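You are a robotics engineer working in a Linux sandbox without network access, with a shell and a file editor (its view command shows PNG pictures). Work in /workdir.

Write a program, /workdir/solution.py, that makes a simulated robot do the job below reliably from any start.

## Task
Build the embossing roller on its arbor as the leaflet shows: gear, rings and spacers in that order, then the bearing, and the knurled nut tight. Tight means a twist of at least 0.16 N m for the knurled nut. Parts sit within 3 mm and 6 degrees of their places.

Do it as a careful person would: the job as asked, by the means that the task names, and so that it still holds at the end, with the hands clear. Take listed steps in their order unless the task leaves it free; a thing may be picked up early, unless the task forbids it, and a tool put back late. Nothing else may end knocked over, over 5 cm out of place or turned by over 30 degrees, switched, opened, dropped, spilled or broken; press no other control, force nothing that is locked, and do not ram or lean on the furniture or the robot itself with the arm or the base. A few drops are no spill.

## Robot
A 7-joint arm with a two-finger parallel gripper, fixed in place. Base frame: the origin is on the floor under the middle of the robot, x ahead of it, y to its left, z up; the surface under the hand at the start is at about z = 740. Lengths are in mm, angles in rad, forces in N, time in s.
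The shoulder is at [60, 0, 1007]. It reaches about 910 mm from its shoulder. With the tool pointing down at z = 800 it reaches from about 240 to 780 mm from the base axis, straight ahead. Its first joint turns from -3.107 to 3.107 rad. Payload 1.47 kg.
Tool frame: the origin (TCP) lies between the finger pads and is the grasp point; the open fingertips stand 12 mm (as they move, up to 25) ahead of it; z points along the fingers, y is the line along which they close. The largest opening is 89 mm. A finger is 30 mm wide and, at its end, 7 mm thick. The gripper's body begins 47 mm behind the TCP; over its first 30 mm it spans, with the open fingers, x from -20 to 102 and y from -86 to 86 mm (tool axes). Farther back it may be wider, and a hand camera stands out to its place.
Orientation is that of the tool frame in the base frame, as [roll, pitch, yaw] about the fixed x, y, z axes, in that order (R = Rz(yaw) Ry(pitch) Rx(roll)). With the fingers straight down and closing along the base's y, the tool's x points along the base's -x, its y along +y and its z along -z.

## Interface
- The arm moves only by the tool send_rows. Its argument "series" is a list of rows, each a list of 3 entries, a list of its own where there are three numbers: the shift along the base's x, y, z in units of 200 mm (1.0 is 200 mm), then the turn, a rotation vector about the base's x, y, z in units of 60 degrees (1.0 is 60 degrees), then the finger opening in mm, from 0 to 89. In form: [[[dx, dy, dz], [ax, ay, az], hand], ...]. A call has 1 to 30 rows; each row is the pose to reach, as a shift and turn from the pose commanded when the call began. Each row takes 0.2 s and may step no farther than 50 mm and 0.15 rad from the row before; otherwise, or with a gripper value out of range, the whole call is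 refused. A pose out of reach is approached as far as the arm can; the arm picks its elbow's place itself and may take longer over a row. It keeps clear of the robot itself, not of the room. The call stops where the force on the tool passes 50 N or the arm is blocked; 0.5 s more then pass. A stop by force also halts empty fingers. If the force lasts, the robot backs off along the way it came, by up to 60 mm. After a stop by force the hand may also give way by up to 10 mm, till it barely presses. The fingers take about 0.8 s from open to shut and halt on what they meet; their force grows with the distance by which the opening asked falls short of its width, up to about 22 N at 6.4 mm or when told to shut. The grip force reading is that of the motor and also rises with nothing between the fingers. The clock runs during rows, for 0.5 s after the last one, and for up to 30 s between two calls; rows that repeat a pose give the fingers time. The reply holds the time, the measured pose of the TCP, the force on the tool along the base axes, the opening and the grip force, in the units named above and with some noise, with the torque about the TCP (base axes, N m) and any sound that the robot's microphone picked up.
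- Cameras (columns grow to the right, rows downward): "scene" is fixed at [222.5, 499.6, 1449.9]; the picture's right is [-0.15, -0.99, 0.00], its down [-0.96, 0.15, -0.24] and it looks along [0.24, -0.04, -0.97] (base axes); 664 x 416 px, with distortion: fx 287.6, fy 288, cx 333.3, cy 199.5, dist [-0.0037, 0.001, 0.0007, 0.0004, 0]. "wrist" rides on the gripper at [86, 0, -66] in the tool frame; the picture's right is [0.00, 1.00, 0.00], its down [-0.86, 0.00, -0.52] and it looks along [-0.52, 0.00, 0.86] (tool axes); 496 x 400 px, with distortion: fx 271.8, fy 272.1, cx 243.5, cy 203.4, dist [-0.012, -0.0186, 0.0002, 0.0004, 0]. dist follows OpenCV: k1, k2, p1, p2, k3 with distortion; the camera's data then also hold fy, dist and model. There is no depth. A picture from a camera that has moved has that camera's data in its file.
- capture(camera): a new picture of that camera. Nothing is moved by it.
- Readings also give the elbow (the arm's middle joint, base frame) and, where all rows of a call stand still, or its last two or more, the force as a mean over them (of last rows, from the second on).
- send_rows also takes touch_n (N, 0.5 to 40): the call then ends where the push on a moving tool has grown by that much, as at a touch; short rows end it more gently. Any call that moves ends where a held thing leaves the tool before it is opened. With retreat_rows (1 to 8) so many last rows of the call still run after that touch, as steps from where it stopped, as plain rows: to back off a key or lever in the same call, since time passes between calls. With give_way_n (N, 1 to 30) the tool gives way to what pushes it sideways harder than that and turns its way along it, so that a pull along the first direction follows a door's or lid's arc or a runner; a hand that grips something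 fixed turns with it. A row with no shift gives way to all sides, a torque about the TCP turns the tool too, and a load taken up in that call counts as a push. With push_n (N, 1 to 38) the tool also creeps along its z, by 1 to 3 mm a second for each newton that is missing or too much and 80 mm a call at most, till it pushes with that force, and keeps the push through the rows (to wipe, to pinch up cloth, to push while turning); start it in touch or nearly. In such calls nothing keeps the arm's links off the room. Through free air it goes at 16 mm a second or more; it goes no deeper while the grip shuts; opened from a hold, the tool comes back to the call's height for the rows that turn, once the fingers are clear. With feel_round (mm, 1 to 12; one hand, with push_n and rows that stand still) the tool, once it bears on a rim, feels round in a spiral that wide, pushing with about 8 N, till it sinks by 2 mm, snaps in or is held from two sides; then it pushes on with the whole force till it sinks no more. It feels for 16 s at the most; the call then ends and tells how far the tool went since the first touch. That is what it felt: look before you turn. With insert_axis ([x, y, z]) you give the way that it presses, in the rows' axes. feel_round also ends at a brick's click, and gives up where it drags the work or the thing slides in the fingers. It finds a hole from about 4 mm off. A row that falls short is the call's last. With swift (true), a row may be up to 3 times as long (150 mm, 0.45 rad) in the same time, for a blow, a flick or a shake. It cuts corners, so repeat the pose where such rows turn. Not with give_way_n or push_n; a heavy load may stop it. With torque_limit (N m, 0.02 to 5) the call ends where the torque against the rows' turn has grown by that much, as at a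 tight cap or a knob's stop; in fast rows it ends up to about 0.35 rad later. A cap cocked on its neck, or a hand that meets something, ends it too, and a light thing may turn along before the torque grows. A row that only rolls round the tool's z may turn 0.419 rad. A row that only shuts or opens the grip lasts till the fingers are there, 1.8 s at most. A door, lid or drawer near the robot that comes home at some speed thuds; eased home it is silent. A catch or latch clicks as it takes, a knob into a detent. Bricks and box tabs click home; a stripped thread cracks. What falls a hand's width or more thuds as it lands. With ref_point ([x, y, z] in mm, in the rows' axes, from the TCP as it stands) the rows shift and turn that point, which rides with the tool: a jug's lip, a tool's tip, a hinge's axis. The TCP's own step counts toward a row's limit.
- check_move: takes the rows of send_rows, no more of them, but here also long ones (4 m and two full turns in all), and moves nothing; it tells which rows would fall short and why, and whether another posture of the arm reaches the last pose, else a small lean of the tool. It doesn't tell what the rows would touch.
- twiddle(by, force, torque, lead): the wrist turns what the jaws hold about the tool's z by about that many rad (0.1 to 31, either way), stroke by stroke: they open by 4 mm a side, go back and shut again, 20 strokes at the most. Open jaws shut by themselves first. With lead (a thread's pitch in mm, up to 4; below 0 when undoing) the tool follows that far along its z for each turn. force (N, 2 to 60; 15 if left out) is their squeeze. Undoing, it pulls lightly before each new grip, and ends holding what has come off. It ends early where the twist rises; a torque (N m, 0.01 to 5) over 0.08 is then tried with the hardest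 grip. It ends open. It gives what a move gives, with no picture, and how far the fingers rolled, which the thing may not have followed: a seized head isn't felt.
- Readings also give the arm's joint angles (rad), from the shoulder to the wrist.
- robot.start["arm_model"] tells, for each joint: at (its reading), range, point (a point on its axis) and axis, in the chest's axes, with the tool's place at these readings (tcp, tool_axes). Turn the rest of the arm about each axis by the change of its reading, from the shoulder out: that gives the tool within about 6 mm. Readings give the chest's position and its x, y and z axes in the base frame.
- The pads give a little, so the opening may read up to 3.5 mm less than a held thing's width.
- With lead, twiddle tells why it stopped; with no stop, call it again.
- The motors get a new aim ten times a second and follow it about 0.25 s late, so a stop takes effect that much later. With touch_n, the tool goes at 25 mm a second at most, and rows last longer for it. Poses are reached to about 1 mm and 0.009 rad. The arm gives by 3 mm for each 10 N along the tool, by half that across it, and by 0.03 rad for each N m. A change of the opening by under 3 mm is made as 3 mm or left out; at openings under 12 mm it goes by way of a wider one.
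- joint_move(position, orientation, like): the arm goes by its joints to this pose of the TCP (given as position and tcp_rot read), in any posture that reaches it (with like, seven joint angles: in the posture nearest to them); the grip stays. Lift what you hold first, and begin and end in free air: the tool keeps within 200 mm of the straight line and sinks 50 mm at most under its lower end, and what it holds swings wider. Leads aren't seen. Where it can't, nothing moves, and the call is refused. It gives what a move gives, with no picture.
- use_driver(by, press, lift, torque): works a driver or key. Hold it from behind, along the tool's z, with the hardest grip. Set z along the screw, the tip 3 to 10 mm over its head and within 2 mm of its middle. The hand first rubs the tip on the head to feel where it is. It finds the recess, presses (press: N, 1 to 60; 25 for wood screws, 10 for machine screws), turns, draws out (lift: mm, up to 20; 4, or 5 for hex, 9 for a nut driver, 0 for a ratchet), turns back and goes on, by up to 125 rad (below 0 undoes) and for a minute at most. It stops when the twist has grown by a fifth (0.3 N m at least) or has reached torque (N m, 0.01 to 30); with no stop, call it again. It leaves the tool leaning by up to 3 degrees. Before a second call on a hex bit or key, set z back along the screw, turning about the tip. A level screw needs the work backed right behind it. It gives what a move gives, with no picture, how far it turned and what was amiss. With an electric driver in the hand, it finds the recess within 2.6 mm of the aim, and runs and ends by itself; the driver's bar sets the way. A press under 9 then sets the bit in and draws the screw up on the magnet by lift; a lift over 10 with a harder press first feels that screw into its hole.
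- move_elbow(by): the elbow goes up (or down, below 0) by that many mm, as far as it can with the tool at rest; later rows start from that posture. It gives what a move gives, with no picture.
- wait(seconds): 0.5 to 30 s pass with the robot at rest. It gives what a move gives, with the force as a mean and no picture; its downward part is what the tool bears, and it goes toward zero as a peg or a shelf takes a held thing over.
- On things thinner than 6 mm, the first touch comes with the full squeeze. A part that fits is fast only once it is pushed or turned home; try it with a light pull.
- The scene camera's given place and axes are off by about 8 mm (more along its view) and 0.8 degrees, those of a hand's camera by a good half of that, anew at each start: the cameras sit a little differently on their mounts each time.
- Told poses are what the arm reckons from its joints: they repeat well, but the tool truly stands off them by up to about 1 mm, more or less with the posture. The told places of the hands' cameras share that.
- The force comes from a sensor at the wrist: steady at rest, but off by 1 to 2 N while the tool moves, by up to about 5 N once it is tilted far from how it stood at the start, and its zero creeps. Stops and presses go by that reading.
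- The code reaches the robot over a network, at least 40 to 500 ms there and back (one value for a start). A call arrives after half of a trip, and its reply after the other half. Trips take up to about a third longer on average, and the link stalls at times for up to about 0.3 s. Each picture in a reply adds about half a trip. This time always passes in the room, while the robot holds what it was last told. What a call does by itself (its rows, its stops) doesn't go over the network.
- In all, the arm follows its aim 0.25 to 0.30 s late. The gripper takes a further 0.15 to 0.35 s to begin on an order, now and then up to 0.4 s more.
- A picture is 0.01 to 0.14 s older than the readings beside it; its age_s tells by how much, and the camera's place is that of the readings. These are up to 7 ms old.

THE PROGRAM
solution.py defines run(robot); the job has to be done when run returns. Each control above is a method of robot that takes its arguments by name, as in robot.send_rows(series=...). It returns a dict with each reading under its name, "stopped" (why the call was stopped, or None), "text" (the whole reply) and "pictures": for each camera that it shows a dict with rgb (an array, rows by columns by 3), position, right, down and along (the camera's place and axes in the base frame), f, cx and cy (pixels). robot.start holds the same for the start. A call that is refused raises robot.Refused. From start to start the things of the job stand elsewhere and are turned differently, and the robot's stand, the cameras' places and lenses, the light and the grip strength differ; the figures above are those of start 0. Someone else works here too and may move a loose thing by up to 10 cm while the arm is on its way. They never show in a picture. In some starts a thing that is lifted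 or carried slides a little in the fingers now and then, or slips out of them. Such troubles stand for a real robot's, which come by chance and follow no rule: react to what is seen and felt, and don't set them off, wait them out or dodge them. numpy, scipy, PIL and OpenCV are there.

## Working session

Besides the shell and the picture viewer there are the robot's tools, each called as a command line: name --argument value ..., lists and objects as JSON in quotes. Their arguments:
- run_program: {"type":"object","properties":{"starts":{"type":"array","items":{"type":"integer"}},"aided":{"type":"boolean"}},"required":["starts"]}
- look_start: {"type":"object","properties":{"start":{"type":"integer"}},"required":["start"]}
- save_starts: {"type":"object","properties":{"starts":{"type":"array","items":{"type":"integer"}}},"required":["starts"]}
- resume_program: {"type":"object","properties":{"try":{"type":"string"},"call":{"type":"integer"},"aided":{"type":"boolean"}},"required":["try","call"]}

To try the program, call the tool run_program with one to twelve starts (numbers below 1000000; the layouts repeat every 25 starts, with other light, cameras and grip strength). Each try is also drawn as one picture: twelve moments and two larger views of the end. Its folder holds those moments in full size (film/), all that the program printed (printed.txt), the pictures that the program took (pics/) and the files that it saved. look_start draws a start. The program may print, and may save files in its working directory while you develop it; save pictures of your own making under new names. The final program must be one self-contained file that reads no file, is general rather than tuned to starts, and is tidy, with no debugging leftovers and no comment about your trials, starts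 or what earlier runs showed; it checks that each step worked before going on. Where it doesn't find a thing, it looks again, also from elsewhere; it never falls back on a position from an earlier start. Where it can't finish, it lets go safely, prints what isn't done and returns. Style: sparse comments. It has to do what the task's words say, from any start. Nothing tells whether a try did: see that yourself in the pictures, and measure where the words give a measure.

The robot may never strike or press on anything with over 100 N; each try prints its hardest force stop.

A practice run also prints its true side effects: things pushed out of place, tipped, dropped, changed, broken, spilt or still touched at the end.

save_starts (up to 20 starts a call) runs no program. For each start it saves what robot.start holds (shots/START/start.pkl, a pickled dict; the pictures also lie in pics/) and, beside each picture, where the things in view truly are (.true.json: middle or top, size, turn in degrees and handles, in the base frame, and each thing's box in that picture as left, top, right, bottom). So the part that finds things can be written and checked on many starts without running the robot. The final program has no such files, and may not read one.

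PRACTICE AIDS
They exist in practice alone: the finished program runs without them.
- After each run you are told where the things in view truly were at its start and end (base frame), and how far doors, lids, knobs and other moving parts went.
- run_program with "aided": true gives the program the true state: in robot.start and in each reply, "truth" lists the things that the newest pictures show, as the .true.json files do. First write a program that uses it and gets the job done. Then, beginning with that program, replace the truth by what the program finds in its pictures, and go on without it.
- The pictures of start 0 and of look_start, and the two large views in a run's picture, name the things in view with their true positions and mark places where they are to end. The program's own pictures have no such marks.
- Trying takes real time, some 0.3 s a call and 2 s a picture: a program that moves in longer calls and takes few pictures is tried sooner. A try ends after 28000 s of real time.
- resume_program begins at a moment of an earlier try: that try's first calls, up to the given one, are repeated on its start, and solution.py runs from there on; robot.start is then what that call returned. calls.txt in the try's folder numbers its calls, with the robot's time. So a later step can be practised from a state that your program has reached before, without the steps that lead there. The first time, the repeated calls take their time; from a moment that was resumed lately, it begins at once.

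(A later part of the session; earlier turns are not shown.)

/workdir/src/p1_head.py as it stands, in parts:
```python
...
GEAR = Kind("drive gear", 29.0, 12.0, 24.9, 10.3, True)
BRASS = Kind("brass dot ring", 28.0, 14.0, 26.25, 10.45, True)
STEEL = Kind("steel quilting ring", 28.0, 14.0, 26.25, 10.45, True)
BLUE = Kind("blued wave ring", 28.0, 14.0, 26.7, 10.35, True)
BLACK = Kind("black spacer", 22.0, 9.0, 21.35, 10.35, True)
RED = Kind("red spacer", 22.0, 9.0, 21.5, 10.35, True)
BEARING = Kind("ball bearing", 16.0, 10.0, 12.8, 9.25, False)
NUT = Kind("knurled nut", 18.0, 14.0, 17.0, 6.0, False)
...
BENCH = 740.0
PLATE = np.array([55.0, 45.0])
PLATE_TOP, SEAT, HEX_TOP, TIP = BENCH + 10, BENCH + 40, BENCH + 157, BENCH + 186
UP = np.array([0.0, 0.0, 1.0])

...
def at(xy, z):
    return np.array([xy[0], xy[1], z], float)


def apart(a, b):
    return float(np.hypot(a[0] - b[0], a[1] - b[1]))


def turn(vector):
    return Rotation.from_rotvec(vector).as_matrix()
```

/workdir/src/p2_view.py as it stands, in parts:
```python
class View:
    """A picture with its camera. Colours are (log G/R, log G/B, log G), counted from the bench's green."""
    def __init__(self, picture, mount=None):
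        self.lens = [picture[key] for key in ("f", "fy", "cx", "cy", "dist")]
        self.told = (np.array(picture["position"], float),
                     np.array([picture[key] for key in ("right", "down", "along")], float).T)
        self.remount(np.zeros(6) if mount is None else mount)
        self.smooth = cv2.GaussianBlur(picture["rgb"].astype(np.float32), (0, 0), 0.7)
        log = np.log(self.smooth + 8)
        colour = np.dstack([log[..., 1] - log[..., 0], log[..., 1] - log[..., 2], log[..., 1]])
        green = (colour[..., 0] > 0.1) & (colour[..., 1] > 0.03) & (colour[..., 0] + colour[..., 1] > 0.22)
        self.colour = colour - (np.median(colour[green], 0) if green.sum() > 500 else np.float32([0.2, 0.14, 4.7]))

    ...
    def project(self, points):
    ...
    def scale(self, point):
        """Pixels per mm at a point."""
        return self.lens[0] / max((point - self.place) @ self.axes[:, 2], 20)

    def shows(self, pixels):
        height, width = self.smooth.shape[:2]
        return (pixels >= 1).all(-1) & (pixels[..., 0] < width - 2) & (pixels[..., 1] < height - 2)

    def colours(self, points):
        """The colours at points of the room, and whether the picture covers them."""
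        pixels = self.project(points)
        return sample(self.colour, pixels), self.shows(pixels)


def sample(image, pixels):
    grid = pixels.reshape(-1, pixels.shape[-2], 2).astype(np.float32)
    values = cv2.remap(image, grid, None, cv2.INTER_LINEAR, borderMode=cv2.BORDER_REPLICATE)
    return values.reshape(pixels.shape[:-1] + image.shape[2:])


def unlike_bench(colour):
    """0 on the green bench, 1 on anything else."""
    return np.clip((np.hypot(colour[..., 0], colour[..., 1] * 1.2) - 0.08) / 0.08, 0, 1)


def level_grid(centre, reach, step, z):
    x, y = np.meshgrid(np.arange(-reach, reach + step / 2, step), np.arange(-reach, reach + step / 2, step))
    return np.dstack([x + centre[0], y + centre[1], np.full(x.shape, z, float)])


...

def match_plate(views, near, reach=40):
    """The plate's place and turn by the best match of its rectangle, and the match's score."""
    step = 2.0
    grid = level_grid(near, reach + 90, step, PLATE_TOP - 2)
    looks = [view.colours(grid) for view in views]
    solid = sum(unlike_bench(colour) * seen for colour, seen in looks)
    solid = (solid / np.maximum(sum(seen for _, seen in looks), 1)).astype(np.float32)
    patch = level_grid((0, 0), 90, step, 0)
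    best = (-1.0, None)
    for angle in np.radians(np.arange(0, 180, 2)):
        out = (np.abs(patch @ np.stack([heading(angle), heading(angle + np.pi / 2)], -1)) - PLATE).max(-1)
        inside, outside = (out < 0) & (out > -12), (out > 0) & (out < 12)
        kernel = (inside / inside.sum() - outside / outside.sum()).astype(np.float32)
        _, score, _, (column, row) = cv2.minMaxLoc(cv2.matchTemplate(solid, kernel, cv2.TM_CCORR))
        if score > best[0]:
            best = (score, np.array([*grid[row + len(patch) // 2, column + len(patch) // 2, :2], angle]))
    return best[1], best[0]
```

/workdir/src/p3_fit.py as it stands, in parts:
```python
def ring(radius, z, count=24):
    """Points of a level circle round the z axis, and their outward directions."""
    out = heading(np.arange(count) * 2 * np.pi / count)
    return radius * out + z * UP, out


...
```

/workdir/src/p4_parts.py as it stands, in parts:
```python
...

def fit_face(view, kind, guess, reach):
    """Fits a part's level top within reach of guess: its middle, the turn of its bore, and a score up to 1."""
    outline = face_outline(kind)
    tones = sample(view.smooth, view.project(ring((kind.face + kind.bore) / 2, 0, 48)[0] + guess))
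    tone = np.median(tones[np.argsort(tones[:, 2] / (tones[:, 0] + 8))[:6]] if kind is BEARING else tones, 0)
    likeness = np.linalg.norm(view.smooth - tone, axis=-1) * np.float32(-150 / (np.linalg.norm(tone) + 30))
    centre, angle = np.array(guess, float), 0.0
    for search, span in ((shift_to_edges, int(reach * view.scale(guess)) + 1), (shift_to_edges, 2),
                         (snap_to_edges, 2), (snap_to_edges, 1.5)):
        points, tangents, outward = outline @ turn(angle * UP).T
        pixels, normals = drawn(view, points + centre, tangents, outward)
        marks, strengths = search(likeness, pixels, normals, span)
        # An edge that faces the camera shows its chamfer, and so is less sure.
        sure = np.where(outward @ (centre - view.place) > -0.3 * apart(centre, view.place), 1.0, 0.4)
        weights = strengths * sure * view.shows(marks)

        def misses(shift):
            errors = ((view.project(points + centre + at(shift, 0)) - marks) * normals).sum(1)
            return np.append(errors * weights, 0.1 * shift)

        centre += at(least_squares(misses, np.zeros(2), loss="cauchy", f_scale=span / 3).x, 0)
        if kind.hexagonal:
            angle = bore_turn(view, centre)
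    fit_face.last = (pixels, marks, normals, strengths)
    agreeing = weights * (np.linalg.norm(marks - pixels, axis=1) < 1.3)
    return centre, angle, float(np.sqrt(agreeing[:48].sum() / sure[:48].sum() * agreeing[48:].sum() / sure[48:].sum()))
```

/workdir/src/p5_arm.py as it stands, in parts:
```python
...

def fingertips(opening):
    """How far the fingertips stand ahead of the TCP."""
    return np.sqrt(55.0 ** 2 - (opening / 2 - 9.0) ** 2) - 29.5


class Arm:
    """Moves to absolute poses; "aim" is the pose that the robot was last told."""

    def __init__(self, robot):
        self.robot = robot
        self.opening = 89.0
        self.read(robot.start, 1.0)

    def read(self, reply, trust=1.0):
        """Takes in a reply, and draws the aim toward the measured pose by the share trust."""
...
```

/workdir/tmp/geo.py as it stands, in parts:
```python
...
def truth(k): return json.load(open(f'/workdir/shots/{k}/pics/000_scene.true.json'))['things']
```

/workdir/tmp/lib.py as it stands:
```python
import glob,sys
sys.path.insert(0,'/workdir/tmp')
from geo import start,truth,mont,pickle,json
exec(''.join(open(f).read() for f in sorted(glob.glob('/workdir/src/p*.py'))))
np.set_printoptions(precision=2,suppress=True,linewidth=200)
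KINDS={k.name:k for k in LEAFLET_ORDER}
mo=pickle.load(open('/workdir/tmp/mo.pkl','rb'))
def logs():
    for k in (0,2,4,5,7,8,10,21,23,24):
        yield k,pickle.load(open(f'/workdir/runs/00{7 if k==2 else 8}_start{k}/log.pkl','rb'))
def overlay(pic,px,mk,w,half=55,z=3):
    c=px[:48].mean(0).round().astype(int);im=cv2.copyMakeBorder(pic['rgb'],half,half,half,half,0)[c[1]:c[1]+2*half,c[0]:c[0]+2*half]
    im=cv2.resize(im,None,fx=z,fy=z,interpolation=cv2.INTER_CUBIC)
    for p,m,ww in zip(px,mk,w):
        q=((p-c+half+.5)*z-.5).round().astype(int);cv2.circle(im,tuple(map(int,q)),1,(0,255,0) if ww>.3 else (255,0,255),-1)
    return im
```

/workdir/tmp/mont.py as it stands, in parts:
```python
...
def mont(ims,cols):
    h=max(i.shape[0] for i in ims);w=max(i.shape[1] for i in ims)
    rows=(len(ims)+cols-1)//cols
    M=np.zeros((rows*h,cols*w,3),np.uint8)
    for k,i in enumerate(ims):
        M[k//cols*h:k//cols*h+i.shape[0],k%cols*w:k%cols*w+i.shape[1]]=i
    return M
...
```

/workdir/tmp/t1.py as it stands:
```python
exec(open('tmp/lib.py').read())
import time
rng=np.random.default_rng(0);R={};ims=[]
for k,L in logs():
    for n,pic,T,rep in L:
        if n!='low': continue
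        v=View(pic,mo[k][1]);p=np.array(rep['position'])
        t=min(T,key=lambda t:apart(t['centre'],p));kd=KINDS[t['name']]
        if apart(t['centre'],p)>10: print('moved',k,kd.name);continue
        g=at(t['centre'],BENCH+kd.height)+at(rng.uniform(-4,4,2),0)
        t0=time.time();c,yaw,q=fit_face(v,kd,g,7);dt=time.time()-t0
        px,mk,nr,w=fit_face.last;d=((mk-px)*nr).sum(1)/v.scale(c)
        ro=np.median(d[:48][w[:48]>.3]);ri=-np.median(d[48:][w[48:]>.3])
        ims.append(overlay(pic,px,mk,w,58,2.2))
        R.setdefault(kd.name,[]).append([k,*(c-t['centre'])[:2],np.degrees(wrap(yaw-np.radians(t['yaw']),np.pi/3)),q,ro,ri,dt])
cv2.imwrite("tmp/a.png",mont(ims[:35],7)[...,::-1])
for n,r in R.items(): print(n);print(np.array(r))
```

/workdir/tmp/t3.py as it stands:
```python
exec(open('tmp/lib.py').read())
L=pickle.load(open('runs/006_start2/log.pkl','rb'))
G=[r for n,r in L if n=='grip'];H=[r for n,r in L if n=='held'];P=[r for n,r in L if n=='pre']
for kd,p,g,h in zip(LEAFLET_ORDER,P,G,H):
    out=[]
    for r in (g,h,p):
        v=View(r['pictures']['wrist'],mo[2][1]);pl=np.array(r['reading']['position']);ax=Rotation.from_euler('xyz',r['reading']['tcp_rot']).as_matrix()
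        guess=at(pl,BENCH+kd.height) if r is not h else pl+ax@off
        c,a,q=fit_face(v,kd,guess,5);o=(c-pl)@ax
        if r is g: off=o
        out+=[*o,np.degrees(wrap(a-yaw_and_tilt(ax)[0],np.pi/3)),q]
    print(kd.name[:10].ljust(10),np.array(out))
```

```bash
cd /workdir; python3 - <<'E'
exec(open('tmp/lib.py').read())
out={}
for k,L in logs():
    for n,pic,T,rep in L:
        v=View(pic,mo[k][1])
        for t in T:
            kd=KINDS.get(t['name'])
            if kd not in (GEAR,STEEL): continue
            g=at(t['centre'],BENCH+kd.height)
            if not v.shows(v.project(ring(30,0)[0]+g)).all(): continue
            c,a,q=fit_face(v,kd,g,4)
            if q<.3: continue
            col,_=v.colours(ring(26.8,0,256)[0]+c)
            F=np.abs(np.fft.rfft(col[:,2]))/128
            out.setdefault(kd.name,[]).append((v.scale(c),F[12:].argmax()+12,F[30],F[32],F[28],q,k))
for n,r in out.items():
    r=np.array(r);print(n,len(r),np.bincount(r[:,1].astype(int)).argsort()[::-1][:3])
    for lo,hi in((0,.7),(.7,.9),(.9,1.3),(1.3,5)):
        s=r[(r[:,0]>lo)&(r[:,0]<=hi)];print(lo,len(s),[np.percentile(s[:,j],[0,10,50,90,100]).round(3).tolist() for j in (2,3)] if len(s) else '')
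# gaps
for k in range(25):
    T=[t for t in truth(k) if t['name'] in KINDS]
    g=min(apart(a['centre'],b['centre'])-a['size'][0]/2-b['size'][0]/2 for a in T for b in T if a is not b)
    print(round(g),end=' ')
E
```

```text
drive gear 81 [30 12 29]
0 39 [[0.0, 0.001, 0.008, 0.083, 0.092], [0.0, 0.001, 0.005, 0.015, 0.021]]
0.7 26 [[0.003, 0.017, 0.07, 0.135, 0.237], [0.004, 0.008, 0.018, 0.028, 0.031]]
0.9 10 [[0.037, 0.116, 0.217, 0.361, 0.378], [0.004, 0.007, 0.02, 0.034, 0.044]]
1.3 6 [[0.075, 0.122, 0.269, 0.552, 0.755], [0.025, 0.027, 0.032, 0.063, 0.077]]
steel quilting ring 173 [12 13 14]
0 81 [[0.0, 0.0, 0.001, 0.004, 0.009], [0.0, 0.0, 0.001, 0.003, 0.005]]
0.7 45 [[0.0, 0.001, 0.002, 0.005, 0.006], [0.0, 0.001, 0.002, 0.004, 0.012]]
0.9 37 [[0.001, 0.002, 0.004, 0.007, 0.014], [0.001, 0.001, 0.004, 0.009, 0.013]]
1.3 10 [[0.004, 0.004, 0.007, 0.011, 0.023], [0.002, 0.003, 0.004, 0.011, 0.012]]
25 26 29 32 33 38 41 34 47 32 50 30 47 50 38 34 53 33 38 58 41 56 34 33 45 
```

```bash
cd /workdir; python3 - <<'E'
s=open('src/p4_parts.py').read()
s=s.replace("def fit_face(view, kind, guess, reach):","def fit_face(view, kind, guess, reach, height_doubt=0.01):")
s=s.replace("points + centre + at(shift, 0))","points + centre + shift)")
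s=s.replace("np.append(errors * weights, 0.1 * shift)","np.append(errors * weights, (centre + shift - guess) / [20, 20, height_doubt])")
s=s.replace('centre += at(least_squares(misses, np.zeros(2), loss="cauchy", f_scale=span / 3).x, 0)','centre += least_squares(misses, np.zeros(3), loss="cauchy", f_scale=span / 3).x')
open('src/p4_parts.py','w').write(s)
E
sed -i 's/fit_face(v,kd,guess,5)/fit_face(v,kd,guess,5,5)/; s/if r is g: off=o/if r is g: off=(guess-pl)@ax/' tmp/t3.py; python3 tmp/t3.py;  sed -i 's/fit_face(v,kd,g,7)/fit_face(v,kd,g,7,5)/; s/q,ro,ri,dt/q,c[2]-g[2]/' tmp/t1.py; python3 tmp/t1.py | grep -v '^[a-z]' | tr -d '[]' | sort -n | awk '{printf "%s: %s %s dz %s |", $1,$2,$3,$6; if(NR%4==0) print ""}'
```

```text
drive gear [-0.23  0.75 11.51  7.8   0.62 -0.65 -0.35 11.98  8.89  0.63 -1.01  0.24 11.69  7.28  0.62]
brass dot  [-0.12 -0.85 10.   22.12  0.92 -0.7  -0.57  9.71 22.24  0.85  0.49 -0.66  9.38 22.16  0.92]
black spac [-0.75  0.73 16.97 -4.41  0.81 -1.79 -0.48 17.53 -3.28  0.78 -0.47  0.72 16.64 -4.25  0.87]
steel quil [ -0.69   0.49  10.04 -26.31   0.69  -1.39  -0.84  10.09 -27.72   0.78  -0.33   0.25   9.41 -27.14   0.7 ]
red spacer [-0.7  -0.49 16.56 12.55  0.61 -1.25 -0.27 17.25 14.    0.82 -1.31 -0.21 17.4  12.3   0.97]
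blued wave [-1.09 -0.75  8.23 10.16  0.81 -2.12  0.22  8.37  9.63  0.81  0.37 -0.26  5.9   9.45  0.86]
red spacer [-0.25  0.84 15.13 10.92  0.75 -1.24  0.06 15.53 12.76  0.86 -0.59  0.89 13.15 12.34  0.9 ]
steel quil [-0.9  -1.03  8.25 -4.97  0.91 -1.14 -0.26  8.15 -5.55  0.88 -0.63 -1.11  7.71 -5.43  0.89]
black spac [ -0.09  -0.31  16.29 -17.54   0.6   -1.89  -0.48  16.71 -14.42   0.81  -0.54   0.11  16.49 -12.98   0.71]
brass dot  [ -0.2    0.73   9.28 -22.95   0.82  -1.03  -0.36   9.58 -23.32   0.75   0.23   0.74   8.88 -23.89   0.82]
ball beari [ -0.09  -0.17  16.22  14.82   0.89  -1.32  -0.23  15.75 -16.16   1.     0.51   0.62  15.66  14.82   0.96]
knurled nu [-0.41  0.57 13.01 29.51  0.85 -0.15 -0.85 13.16 -9.1   0.73  0.56  0.25 12.4  29.51  0.91]
0.: 2.52 -2.65 dz -4.29 |0.: -1.23 0.54 dz 0.86 |0.: 0.26 -0.15 dz -1.73 |0.: 0.22 0.48 dz -1.28 |
0.: -0.54 -0.15 dz 0.03 |0.: -1.47 1.95 dz -1.29 |0.: -1.56 1.77 dz -0.77 |4.: 0.24 0.7 dz 0.63 |
4.: 0.86 0.95 dz -0.34 |4.: 0.11 -0.58 dz -1.06 |4.: 0.24 1.65 dz -0.37 |4.: 0.28 0.61 dz 0.11 |
4.: 0.31 1.8 dz -0.73 |4.: 0.53 0.03 dz -0.03 |5.: 0.09 -1.53 dz -0.16 |5.: 0.74 0.3 dz -0.38 |
5.: 0.53 0.05 dz -0.55 |7.: -0.11 2.1 dz 2.43 |7.: -1.02 0.2 dz 0.16 |7.: -0.52 0.29 dz 1.74 |
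7.: -0.73 0.75 dz 1.7 |8.: 1. 1.09 dz -0.43 |8.: -0.52 0.24 dz 1.27 |8.: 0.18 0.73 dz 0.13 |
8.: 0.8 0.09 dz 0.36 |8.: -0.25 0.48 dz 0.16 |10.: -0.51 -0.79 dz 0.19 |10.: 0.18 -0.71 dz 0.39 |
10.: 0.22 -0.69 dz -0.06 |10.: -0.01 -1.65 dz -0.9 |10.: -0.05 -0.54 dz 0.12 |21.: 0.04 0.78 dz 0.6 |
21.: 0.63 0.74 dz 0.6 |21.: 1.02 0.53 dz -0.54 |21.: -0.28 1. dz 1.26 |23.: 1.03 -0.23 dz -0.83 |
23.: 1.03 -2.76 dz -2.51 |23.: -0.98 -0.62 dz -0.07 |24.: 0.82 -1.59 dz -1.26 |24.: 1.93 -1.77 dz -1.04 |
24.: 4.08 -1.66 dz -2.86 |
```

```bash
cd /workdir; python3 - <<'E'
s=open('src/p2_view.py').read()
s=s.replace('''        self.colour = colour - (np''','''        self.open = np.zeros(log.shape[:2], np.uint8)
        self.open[2:-2, 2:-2] = 1
        self.colour = colour - (np''')
a=s.index('    def shows(self');b=s.index('    def colours(')
s=s[:a]+'''    def hide(self, points):
        """Leaves out what lies behind the convex body with these points."""
        pixels = self.project(points)
        pixels = pixels[pixels[:, 0] > -1e3].round().astype(np.int32)
        if len(pixels) > 2:
            cv2.fillConvexPoly(self.open, cv2.convexHull(pixels), 0)

    def shows(self, pixels):
        return sample(self.open, pixels) > 0

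'''+s[b:]
a=s.index('def match_plate')
s=s[:a]+'''def match_shape(image, grid, kernel_at, angles):
    """The x, y and turn at which a kernel, given as a function of its own coordinates, fits best, and the score."""
    best = (None, -np.inf)
    for angle in angles:
        kernel = kernel_at(turn(angle * UP)).astype(np.float32)
        _, score, _, (column, row) = cv2.minMaxLoc(cv2.matchTemplate(image.astype(np.float32), kernel, cv2.TM_CCORR))
        if score > best[1]:
            best = (np.array([*grid[row + len(kernel) // 2, column + len(kernel) // 2, :2], angle]), score)
    return best


def share(region):
    return region / region.sum()


def match_plate(view, near):
    def kernel_at(axes):
        out = (np.abs(patch @ axes[:, :2]) - PLATE).max(-1)
        return share((out < 0) & (out > -12)) - share((out > 0) & (out < 12))

    patch, grid = level_grid((0, 0), 90, 2.0, 0), level_grid(near, 130, 2.0, PLATE_TOP - 2)
    colour, seen = view.colours(grid)
    return match_shape(unlike_bench(colour) * seen, grid, kernel_at, np.radians(np.arange(0, 180, 2)))


def match_leaflet(bare, grid):
    """The middle of the leaflet's foot and its turn: a patch never seen bare, with bare bench before and beside it."""
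    def kernel_at(axes):
        along, depth = np.abs(patch @ axes[:, 0]) - LEAFLET_HALF_WIDTH, patch @ axes[:, 1]
        under = (along < 0) & (depth > 0) & (depth < LEAFLET_RIDGE[0])
        before = (along < 0) & (depth < 0) & (depth > -30)
        beside = (along > 0) & (along < 30) & (depth > -30) & (depth < 60)
        return share(before) + share(beside) - share(under) - share(under & ((along > -30) | (depth < 30)))

    patch = level_grid((0, 0), 45 * MAP_STEP, MAP_STEP, 0)
    return match_shape(bare, grid, kernel_at, np.radians(np.arange(0, 360, 2)))


'''
open('src/p2_view.py','w').write(s)
s=open('src/p1_head.py').read()
s=s.replace("UP = np.array","""# The leaflet stands like a tent: its ridge and its rear foot lie so far behind its front foot.
LEAFLET_HALF_WIDTH, LEAFLET_RIDGE, LEAFLET_DEPTH = 210.0, (135.0, 265.0), 193.0
MAP_STEP = 6.0
UP = np.array""")
open('src/p1_head.py','w').write(s)
E
cat >> src/p4_parts.py <<'E'
def toothed(view, centre):
    """How strongly the gear's 30 teeth show round a face."""
    return np.abs(np.fft.rfft(view.colours(ring(26.8, 0, 256)[0] + centre)[0][:, 2])[30]) / 128


def kinds_by_colour(view, centre):
    red, yellow, light = np.median(view.colours(ring(14.0, 0)[0] + centre)[0], 0) * [-1, 1, 1]
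    if red < -0.15:
        return [BLUE]
    if yellow > 0.22:
        return [BRASS, BEARING]
    if red > 0.65:
        return [RED, BEARING]
    return [BEARING] + [STEEL] * (light > -0.6) + [BLACK, NUT] * (light < -0.15)


def identify(view, near, reach):
    """The part that lies on the bench within reach of a place, or None."""
    found = []
    for kind in kinds_by_colour(view, at(near, BENCH + 11)):
        centre, _, score = fit_face(view, kind, at(near, BENCH + kind.height), reach)
        around, seen = view.colours(ring(kind.radius + 7, 0, 36)[0] + centre)
        face, whole = view.colours(ring((kind.face + kind.bore) / 2, 0, 36)[0] + centre)
        if whole.all() and unlike_bench(face).mean() > 0.75 and unlike_bench(around)[seen].sum() < 0.6 * seen.sum():
            if kind is not BEARING or np.median(face[:, 1] - face[:, 0]) > 0.35:
                found.append((score, kind, centre))
    score, kind, centre = max(found, key=lambda entry: entry[0], default=(0, None, None))
    identify.last = score
    if score < 0.3:
        return None
    sharpness = view.scale(centre)
    if kind is STEEL and toothed(view, centre) > 0.018 * max(sharpness, 0.8):
        kind = GEAR
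    return Part(kind, centre[:2], sharpness)


def find_parts(view):
    """All loose parts that a view shows well enough."""
    grid = level_grid(view.place + view.axes[:, 2] * (view.place[2] - BENCH), 460, 2.0, BENCH + 9)
    colour, seen = view.colours(grid)
    seen &= np.linalg.norm(grid - view.place, axis=-1) < 600
    solid, seen = (unlike_bench(colour) * seen).astype(np.float32), seen.astype(np.float32)
    out = np.linalg.norm(level_grid((0, 0), 36, 2.0, 0), axis=-1)
    score = np.zeros_like(solid)
    for radius in (17, 22, 28):
        inside, outside = share((out > 0.45 * radius) & (out < radius)), share((out > radius + 2) & (out < radius + 8))
        around = cv2.filter2D(solid, -1, outside) / (cv2.filter2D(seen, -1, outside) + 1e-3)
        score = np.maximum(score, (cv2.filter2D(solid, -1, inside) - around) * (cv2.filter2D(seen, -1, inside) > 0.9))
    peaks = (score > 0.45) & (score == ndimage.maximum_filter(score, 19))
    parts = []
    for near in grid[peaks]:
        part = identify(view, near, 7)
        if part and all(apart(part.place, other.place) > 25 for other in parts):
            parts.append(part)
    return parts


E
sed -i 's/^LEAFLET_ORDER = \(.*\)$/LEAFLET_ORDER = \1\n# "sharpness" is the scale, in pixels per mm, of the view that told the kind.\nPart = namedtuple("Part", "kind place sharpness")/' src/p1_head.py
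cat > src/p5_hand.py <<'E'
def fingertips(opening):
    """How far the fingertips stand ahead of the TCP."""
    return np.sqrt(55.0 ** 2 - (opening / 2 - 9.0) ** 2) - 29.5


def box(low, high):
    """Points all over a box's surface."""
    ticks = [np.linspace(a, b, int(abs(b - a) / 16) + 2) for a, b in zip(low, high)]
    points = np.stack(np.meshgrid(*ticks), -1).reshape(-1, 3)
    return points[((points == low) | (points == high)).any(1)]


def finger_bodies(opening):
    tips, half = fingertips(opening), opening / 2
    return [body for side in (-1, 1) for body in (
        box((-15, side * half, tips - 50), (15, side * (half + 10), tips)),
        box((-20, side * half, -95), (20, side * (half + 42), tips - 45)))]


def hand_points(opening):
    """The fingers, the gripper's body, its plug, the camera and the wrist, in the tool's axes."""
    return np.vstack(finger_bodies(opening) + [
        box((-38, -54, -160), (38, 54, -47)), box((-60, -20, -135), (-28, 20, -68)),
        box((30, -20, -135), (114, 20, -47)), box((-42, -42, -290), (42, 42, -160))])


E
mv src/p5_arm.py src/p6_arm.py; python3 - <<'E'
s=open('src/p6_arm.py').read()
a=s.index('def fingertips');b=s.index('class Arm')
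open('src/p6_arm.py','w').write(s[:a]+s[b:])
E
cat >> tmp/lib.py <<'E'
def masked(pic,rep,k):
    v=View(pic,mo[k][1]);pl=np.array(rep['position']);ax=Rotation.from_euler('xyz',rep['tcp_rot']).as_matrix()
    for b in finger_bodies(rep['width']): v.hide(b@ax.T+pl)
    ar=mo[k][0]
    v.hide(np.vstack([ring(13,z)[0] for z in (BENCH,850,TIP)])+at(ar,0))
    v.hide(box((-55,-45,BENCH),(55,45,PLATE_TOP))@turn(ar[2]*UP).T+at(ar,0))
    return v
E
cat > tmp/t4.py <<'E'
exec(open('tmp/lib.py').read())
import time
ims=[];tot=0;n_ok=0;E=[];t0=time.time();nv=0
for k,L in logs():
    for i,(n,pic,T,rep) in enumerate(L):
        v=masked(pic,rep,k);P=find_parts(v);nv+=1
        T=[t for t in T if t['name'] in KINDS];bad=[]
        for p in P:
            t=min(T,key=lambda t:apart(t['centre'],p.place));d=apart(t['centre'],p.place)
            if d>10 or t['name']!=p.kind.name: bad.append(('FP' if d>10 else 'KIND',p.kind.name,t['name'],round(d),round(p.sharpness,2),p.place))
            else: E.append(d);n_ok+=1
        for t in T:
            c=at(t['centre'],BENCH+10)
            if v.shows(v.project(ring(t['size'][0]/2+2,0)[0]+c)).all() and np.linalg.norm(c-v.place)<560 and not any(apart(p.place,c)<10 for p in P):
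                identify(v,c,7);bad.append(('MISS',t['name'],round(v.scale(c),2),round(identify.last,2),v.colours(ring(14,0)[0]+c)[0].mean(0),c[:2]))
        for b in bad: print(k,i,n,*b)
        if bad or i==0:
            im=pic['rgb'].copy();im[v.open==0]//=2;im[v.open==0,2]+=80
            for p in P: cv2.polylines(im,[v.project(ring(p.kind.radius,0)[0]+at(p.place,750)).astype(np.int32)],True,(255,0,255))
            cv2.putText(im,f'{k} {i}',(5,20),0,.7,(255,255,0),2);ims.append(im)
print(n_ok,np.percentile(E,[50,90,100]),(time.time()-t0)/nv)
cv2.imwrite('tmp/a.png',mont(ims[:12],4)[...,::-1])
E
python3 tmp/t4.py
```

```text
Traceback (most recent call last):
  File "/workdir/tmp/t4.py", line 6, in <module>
    v=masked(pic,rep,k);P=find_parts(v);nv+=1
                          ~~~~~~~~~~^^^
  File "<string>", line 366, in find_parts
  File "<string>", line 334, in identify
  File "<string>", line 328, in kinds_by_colour
TypeError: can't multiply sequence by non-int of type 'numpy.bool'
```

```bash
cd /workdir; sed -i 's/\[STEEL\] \* (light > -0.6) + \[BLACK, NUT\] \* (light < -0.15)/([STEEL] if light > -0.6 else []) + ([BLACK, NUT] if light < -0.15 else [])/' src/p4_parts.py; python3 tmp/t4.py
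```

```text
0 0 s0 KIND steel quilting ring blued wave ring 2 0.67 [ 20.41 589.96]
0 0 s0 MISS ball bearing 0.68 0 [-0.23 -0.09  0.14] [341. 320.]
0 1 s FP ball bearing red spacer 15 0.68 [226.48 437.11]
0 2 s KIND steel quilting ring brass dot ring 1 0.72 [ 43.69 440.67]
0 3 a MISS brass dot ring 0.77 0 [-0.22 -0.02  0.28] [ 45. 440.]
0 4 a KIND steel quilting ring brass dot ring 1 1.19 [400.53 386.64]
0 4 a FP steel quilting ring brass dot ring 14 0.67 [ 59.26 441.46]
0 4 a KIND steel quilting ring blued wave ring 3 0.64 [ 19.63 589.88]
0 4 a MISS brass dot ring 0.66 0 [-0.22 -0.03  0.33] [ 45. 440.]
0 5 a KIND steel quilting ring drive gear 4 0.7 [501.64 173.26]
0 5 a KIND steel quilting ring brass dot ring 0 0.85 [400.63 387.27]
0 5 a MISS ball bearing 0.74 0 [-0.2  -0.09  0.21] [341. 320.]
0 6 a KIND steel quilting ring drive gear 5 0.61 [499.69 173.17]
0 6 a MISS ball bearing 0.8 0 [-0.21 -0.1   0.22] [341. 320.]
0 7 a KIND steel quilting ring brass dot ring 0 0.89 [400.75 387.4 ]
0 7 a FP ball bearing red spacer 12 1.22 [228.86 422.24]
0 8 high MISS ball bearing 0.67 0 [-0.22 -0.08  0.11] [341. 320.]
0 10 high FP knurled nut steel quilting ring 30 0.61 [335.37 558.57]
0 12 high KIND steel quilting ring black spacer 0 0.93 [414.98 250.16]
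0 12 high MISS ball bearing 0.8 0 [-0.24 -0.09  0.13] [341. 320.]
0 14 high KIND steel quilting ring brass dot ring 1 0.82 [ 43.93 439.8 ]
0 16 high KIND steel quilting ring brass dot ring 1 0.63 [400.4  387.06]
0 16 high KIND steel quilting ring brass dot ring 1 1.09 [ 44.04 439.69]
0 18 high KIND steel quilting ring brass dot ring 2 0.74 [ 43.68 441.53]
0 20 high KIND steel quilting ring brass dot ring 2 1.01 [ 43.23 439.8 ]
2 3 a KIND steel quilting ring black spacer 1 0.95 [355.98 309.49]
2 3 a KIND steel quilting ring brass dot ring 1 0.73 [377.43 479.88]
2 4 a KIND steel quilting ring brass dot ring 0 0.82 [377.66 479.96]
2 5 a KIND steel quilting ring brass dot ring 3 0.64 [480.25 -38.65]
2 5 a KIND steel quilting ring brass dot ring 0 0.94 [377.54 480.12]
2 5 a MISS ball bearing 0.76 0 [-0.26 -0.13  0.43] [291. 395.]
2 6 a KIND steel quilting ring brass dot ring 3 0.58 [481.53 -39.61]
2 7 a FP ball bearing brass dot ring 20 1.22 [390.14 464.35]
4 0 s0 FP blued wave ring blued wave ring 22 0.67 [517.89 668.59]
4 0 s0 MISS ball bearing 0.68 0.29 [-0.22 -0.04  0.19] [347. 545.]
4 3 a FP blued wave ring blued wave ring 25 0.53 [516.   666.29]
4 3 a MISS ball bearing 0.6 0 [-0.2  -0.04  0.19] [347. 545.]
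4 4 a KIND knurled nut black spacer 3 0.77 [415.85 522.26]
4 5 a MISS knurled nut 0.62 0 [-0.13 -0.12 -0.  ] [278.  33.]
4 6 a KIND steel quilting ring brass dot ring 3 0.71 [396.4   17.51]
4 8 high KIND steel quilting ring brass dot ring 1 0.76 [392.85  15.65]
4 8 high FP knurled nut black spacer 14 0.54 [318.65 296.89]
4 8 high MISS knurled nut 0.73 0 [-0.13 -0.13 -0.08] [278.  33.]
4 9 low KIND steel quilting ring drive gear 2 1.94 [ 481.44 -114.92]
4 10 high KIND steel quilting ring black spacer 2 0.95 [321.77 311.61]
4 11 low FP ball bearing red spacer 21 2.01 [263.57 216.64]
4 12 high MISS knurled nut 0.64 0 [-0.11 -0.12 -0.2 ] [278.  33.]
4 19 low FP ball bearing red spacer 25 1.23 [395.75 406.2 ]
5 0 s0 KIND steel quilting ring brass dot ring 4 0.7 [233.9  196.73]
5 0 s0 MISS ball bearing 0.67 0 [-0.39 -0.1   0.16] [608. 222.]
5 3 a KIND steel quilting ring brass dot ring 3 0.71 [347.78 459.49]
5 4 a FP ball bearing red spacer 11 1.24 [472.52 101.45]
5 4 a KIND steel quilting ring brass dot ring 2 0.78 [348.   460.12]
5 4 a FP knurled nut black spacer 26 0.84 [470.01 594.68]
5 5 a KIND steel quilting ring brass dot ring 2 0.92 [347.42 460.46]
5 5 a MISS brass dot ring 0.64 0 [-0.3  -0.01  0.6 ] [231. 199.]
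5 6 a KIND steel quilting ring drive gear 4 0.64 [632.41  17.05]
5 6 a KIND steel quilting ring brass dot ring 3 0.91 [232.82 197.02]
5 8 high MISS brass dot ring 0.74 0 [-0.34  0.12  0.4 ] [231. 199.]
5 12 high KIND steel quilting ring brass dot ring 2 0.83 [410.3  440.98]
5 14 high FP steel quilting ring ball bearing 130 0.71 [700.54 313.54]
5 14 high MISS brass dot ring 0.75 0 [-0.29 -0.02  0.66] [231. 199.]
7 3 a FP ball bearing red spacer 13 0.72 [ 531.87 -505.73]
7 3 a KIND knurled nut black spacer 5 0.76 [ 495.16 -414.22]
7 3 a MISS ball bearing 0.78 0 [-0.21 -0.1   0.26] [ 475. -285.]
7 4 a FP ball bearing red spacer 16 1.2 [ 188.57 -463.55]
7 4 a KIND steel quilting ring brass dot ring 1 1.12 [ 267.06 -460.26]
7 4 a MISS knurled nut 0.8 0.67 [-0.15 -0.17 -0.33] [ 568. -404.]
7 5 a KIND steel quilting ring brass dot ring 2 0.77 [ 267.27 -459.5 ]
7 5 a MISS ball bearing 0.75 0 [-0.2  -0.1   0.29] [ 475. -285.]
7 9 low FP steel quilting ring steel quilting ring 13 1.56 [ 214.67 -332.67]
7 12 high FP red spacer red spacer 11 0.62 [ 178.94 -458.92]
7 14 high KIND steel quilting ring brass dot ring 2 0.6 [ 265.63 -460.57]
8 1 s MISS ball bearing 0.68 0 [-0.28 -0.09  0.31] [386. 357.]
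8 3 a KIND steel quilting ring blued wave ring 2 0.64 [421.71 586.17]
8 4 a FP black spacer drive gear 18 0.82 [479.51 438.81]
8 4 a KIND steel quilting ring brass dot ring 1 0.86 [556.78 549.23]
8 4 a MISS ball bearing 0.77 0 [-0.29 -0.1   0.4 ] [386. 357.]
8 5 a FP ball bearing brass dot ring 20 1.06 [536.6  555.48]
8 5 a MISS ball bearing 0.71 0 [-0.28 -0.1   0.4 ] [386. 357.]
8 11 low FP ball bearing brass dot ring 27 1.71 [635.4  190.79]
8 12 high KIND knurled nut black spacer 9 0.55 [666.83 328.93]
8 16 high FP black spacer black spacer 12 0.69 [528.55 123.77]
8 16 high FP steel quilting ring steel quilting ring 17 0.62 [513.99 209.65]
10 0 s0 KIND steel quilting ring brass dot ring 1 0.68 [350.44 161.99]
10 0 s0 MISS ball bearing 0.67 0 [-0.26 -0.13  0.17] [490. 147.]
10 1 s KIND steel quilting ring drive gear 2 0.67 [586.1    0.27]
10 1 s MISS ball bearing 0.67 0 [-0.29 -0.1   0.04] [490. 147.]
10 4 a KIND steel quilting ring brass dot ring 1 0.88 [350.92 162.58]
10 5 a KIND steel quilting ring brass dot ring 0 0.66 [351.09 162.09]
10 5 a FP red spacer red spacer 13 0.96 [419.83 523.24]
10 5 a MISS ball bearing 0.76 0 [-0.23 -0.13  0.26] [490. 147.]
10 6 a KIND steel quilting ring drive gear 3 0.64 [583.07   2.56]
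10 6 a KIND steel quilting ring brass dot ring 0 0.82 [351.11 162.32]
10 7 a KIND steel quilting ring brass dot ring 0 1.24 [351.33 162.29]
10 8 high KIND steel quilting ring drive gear 5 0.71 [579.29   1.35]
10 8 high KIND steel quilting ring black spacer 1 0.93 [340.52 261.27]
10 10 high FP knurled nut black spacer 10 0.54 [403.43 429.4 ]
10 10 high MISS ball bearing 0.72 0 [-0.28 -0.08  0.09] [490. 147.]
10 12 high KIND knurled nut black spacer 9 0.67 [337.61 269.01]
10 14 high KIND steel quilting ring brass dot ring 1 0.7 [350.32 161.57]
10 16 high KIND steel quilting ring brass dot ring 1 0.94 [351.28 162.94]
21 0 s0 MISS ball bearing 0.66 0.49 [-0.4  -0.08  0.07] [568. 319.]
21 2 s KIND steel quilting ring black spacer 3 0.74 [286.23 412.21]
21 4 a FP ball bearing red spacer 13 0.83 [339.22 298.36]
21 4 a KIND steel quilting ring brass dot ring 1 0.79 [422.42 554.15]
21 5 a FP ball bearing brass dot ring 16 1.06 [408.68 543.63]
21 7 a FP ball bearing red spacer 13 1.2 [362.44 302.55]
21 7 a FP ball bearing brass dot ring 26 1.23 [419.5 527.4]
21 7 a MISS red spacer 0.83 0.29 [-1.45  0.29 -0.86] [524. 168.]
21 8 high FP ball bearing red spacer 15 0.66 [361.73 314.75]
21 8 high MISS knurled nut 0.56 0 [-0.2  -0.2  -0.21] [393. 172.]
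21 12 high KIND knurled nut ball bearing 4 0.62 [564.51 320.32]
21 14 high MISS red spacer 0.84 0.18 [-1.44  0.32 -0.79] [524. 168.]
23 0 s0 MISS ball bearing 0.68 0.2 [-0.33 -0.1   0.29] [463. 295.]
23 5 a KIND steel quilting ring brass dot ring 0 0.77 [582.29  60.99]
23 5 a FP ball bearing red spacer 14 1.06 [681.27 280.25]
23 5 a MISS knurled nut 0.64 0 [-0.18 -0.2  -0.1 ] [423.  78.]
23 6 a KIND steel quilting ring brass dot ring 0 0.7 [582.26  60.91]
23 10 high FP ball bearing brass dot ring 34 0.57 [584.98 422.33]
23 10 high KIND steel quilting ring drive gear 6 0.56 [435.65 436.47]
23 10 high FP black spacer black spacer 19 0.53 [671.82 487.92]
24 1 s KIND knurled nut black spacer 5 0.69 [ 352.37 -223.29]
24 3 a MISS ball bearing 0.66 0 [-0.2  -0.07  0.2 ] [ 608. -260.]
24 4 a KIND steel quilting ring brass dot ring 2 0.83 [ 632.11 -376.17]
24 4 a FP ball bearing red spacer 10 0.84 [ 384.9  -293.79]
24 5 a FP drive gear drive gear 12 0.62 [ 167.56 -273.52]
24 5 a MISS drive gear 0.61 0.61 [-0.21 -0.08  0.15] [ 158. -267.]
24 6 a KIND steel quilting ring brass dot ring 8 0.67 [ 117.73 -400.48]
24 7 a FP ball bearing brass dot ring 22 1.22 [ 610.07 -370.84]
24 8 high KIND knurled nut black spacer 7 0.76 [ 347.22 -216.78]
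24 10 high FP knurled nut steel quilting ring 27 0.61 [ 355.93 -532.57]
24 10 high KIND steel quilting ring black spacer 2 0.95 [ 355.53 -219.47]
24 12 high FP ball bearing red spacer 23 0.63 [ 382.57 -319.05]
24 13 low FP ball bearing brass dot ring 28 1.81 [ 122.36 -366.76]
24 14 high FP knurled nut knurled nut 12 0.53 [ 231.76 -477.48]
24 14 high KIND knurled nut black spacer 4 1.05 [ 795.67 -409.51]
750 [1.42 3.2  8.55] 0.4574757779138328
```

```bash
cd /workdir; cat > tmp/t5.py <<'E'
exec(open('tmp/lib.py').read())
D=[]
for k,L in logs():
    for i,(n,pic,T,rep) in enumerate(L):
        v=masked(pic,rep,k)
        for t in T:
            kd=KINDS.get(t['name'])
            if not kd: continue
            g=at(t['centre'],BENCH+kd.height)
            if not v.shows(v.project(ring(kd.radius+2,0)[0]+g)).all() or np.linalg.norm(g-v.place)>560: continue
            c,a,q=fit_face(v,kd,g,3)
            col=np.median(v.colours(ring((kd.face+kd.bore)/2,0,36)[0]+c)[0],0)
            patch=sample(pic['rgb'],v.project(level_grid(c,39,1.,c[2])))
            sl=np.degrees(np.arctan2(apart(c,v.place),v.place[2]-c[2]))
            D.append((kd.name,k,i,n,col,q,sl,v.scale(c),patch,apart(c,g)))
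pickle.dump(D,open('tmp/D.pkl','wb'))
im=np.full((700,1500,3),255,np.uint8)
C=dict(zip(KINDS,[(0,200,200),(200,150,0),(0,0,0),(130,130,130),(255,0,0),(0,0,255),(255,0,255),(0,160,0)]))
for d in D:
    a,b,l=d[4]
    cv2.circle(im,(int(450+a*260),int(350-b*260)),2,C[d[0]],-1);cv2.circle(im,(int(1150+b*260),int(250-l*260)),2,C[d[0]],-1)
for x in np.arange(-1.5,1.3,.25):
    cv2.putText(im,str(x),(int(450+x*260)-10,690),0,.35,(0,0,0));cv2.putText(im,str(x),(5,int(350-x*260)),0,.35,(0,0,0));cv2.putText(im,str(x),(int(1150+x*260)-10,690),0,.35,(0,0,0));cv2.putText(im,str(x),(1460,int(250-x*260)),0,.35,(0,0,0))
rows=[]
for n in KINDS:
    S=[d for d in D if d[0]==n];key=(lambda d:d[4][1]) if 'brass' in n else (lambda d:d[4][0]) if 'blue' in n else (lambda d:d[5])
    S.sort(key=key);rows.append(np.hstack([d[8] for d in S[:12]+S[12::max(1,(len(S)-12)//7)][:7]]))
    print(n,len(S),'q',np.percentile([d[5] for d in S],[0,5,25,50]),'slant',[round(d[6]) for d in S[:12]])
R=np.vstack(rows);cv2.imwrite('tmp/a.png',np.vstack([im,R[:,:1500]])[...,::-1])
E
python3 tmp/t5.py
```

```text
drive gear 52 q [0.42 0.47 0.59 0.66] slant [36, 35, 17, 32, 16, 38, 7, 38, 33, 24, 38, 3]
brass dot ring 121 q [0.66 0.72 0.85 0.9 ] slant [46, 45, 54, 46, 36, 56, 44, 49, 30, 48, 50, 47]
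black spacer 131 q [0.52 0.61 0.7  0.78] slant [17, 37, 37, 12, 46, 36, 50, 25, 16, 34, 30, 17]
steel quilting ring 112 q [0.44 0.7  0.82 0.87] slant [14, 27, 16, 18, 59, 28, 18, 58, 16, 46, 22, 38]
red spacer 133 q [0.75 0.8  0.88 0.94] slant [35, 37, 53, 29, 36, 42, 37, 41, 16, 35, 41, 50]
blued wave ring 43 q [0.63 0.79 0.84 0.89] slant [57, 40, 14, 44, 34, 17, 37, 59, 30, 54, 44, 38]
ball bearing 71 q [0.11 0.31 0.48 0.64] slant [21, 10, 32, 38, 22, 37, 47, 36, 41, 12, 39, 21]
knurled nut 70 q [0.53 0.59 0.68 0.78] slant [25, 29, 25, 56, 37, 34, 17, 33, 21, 39, 31, 31]
```

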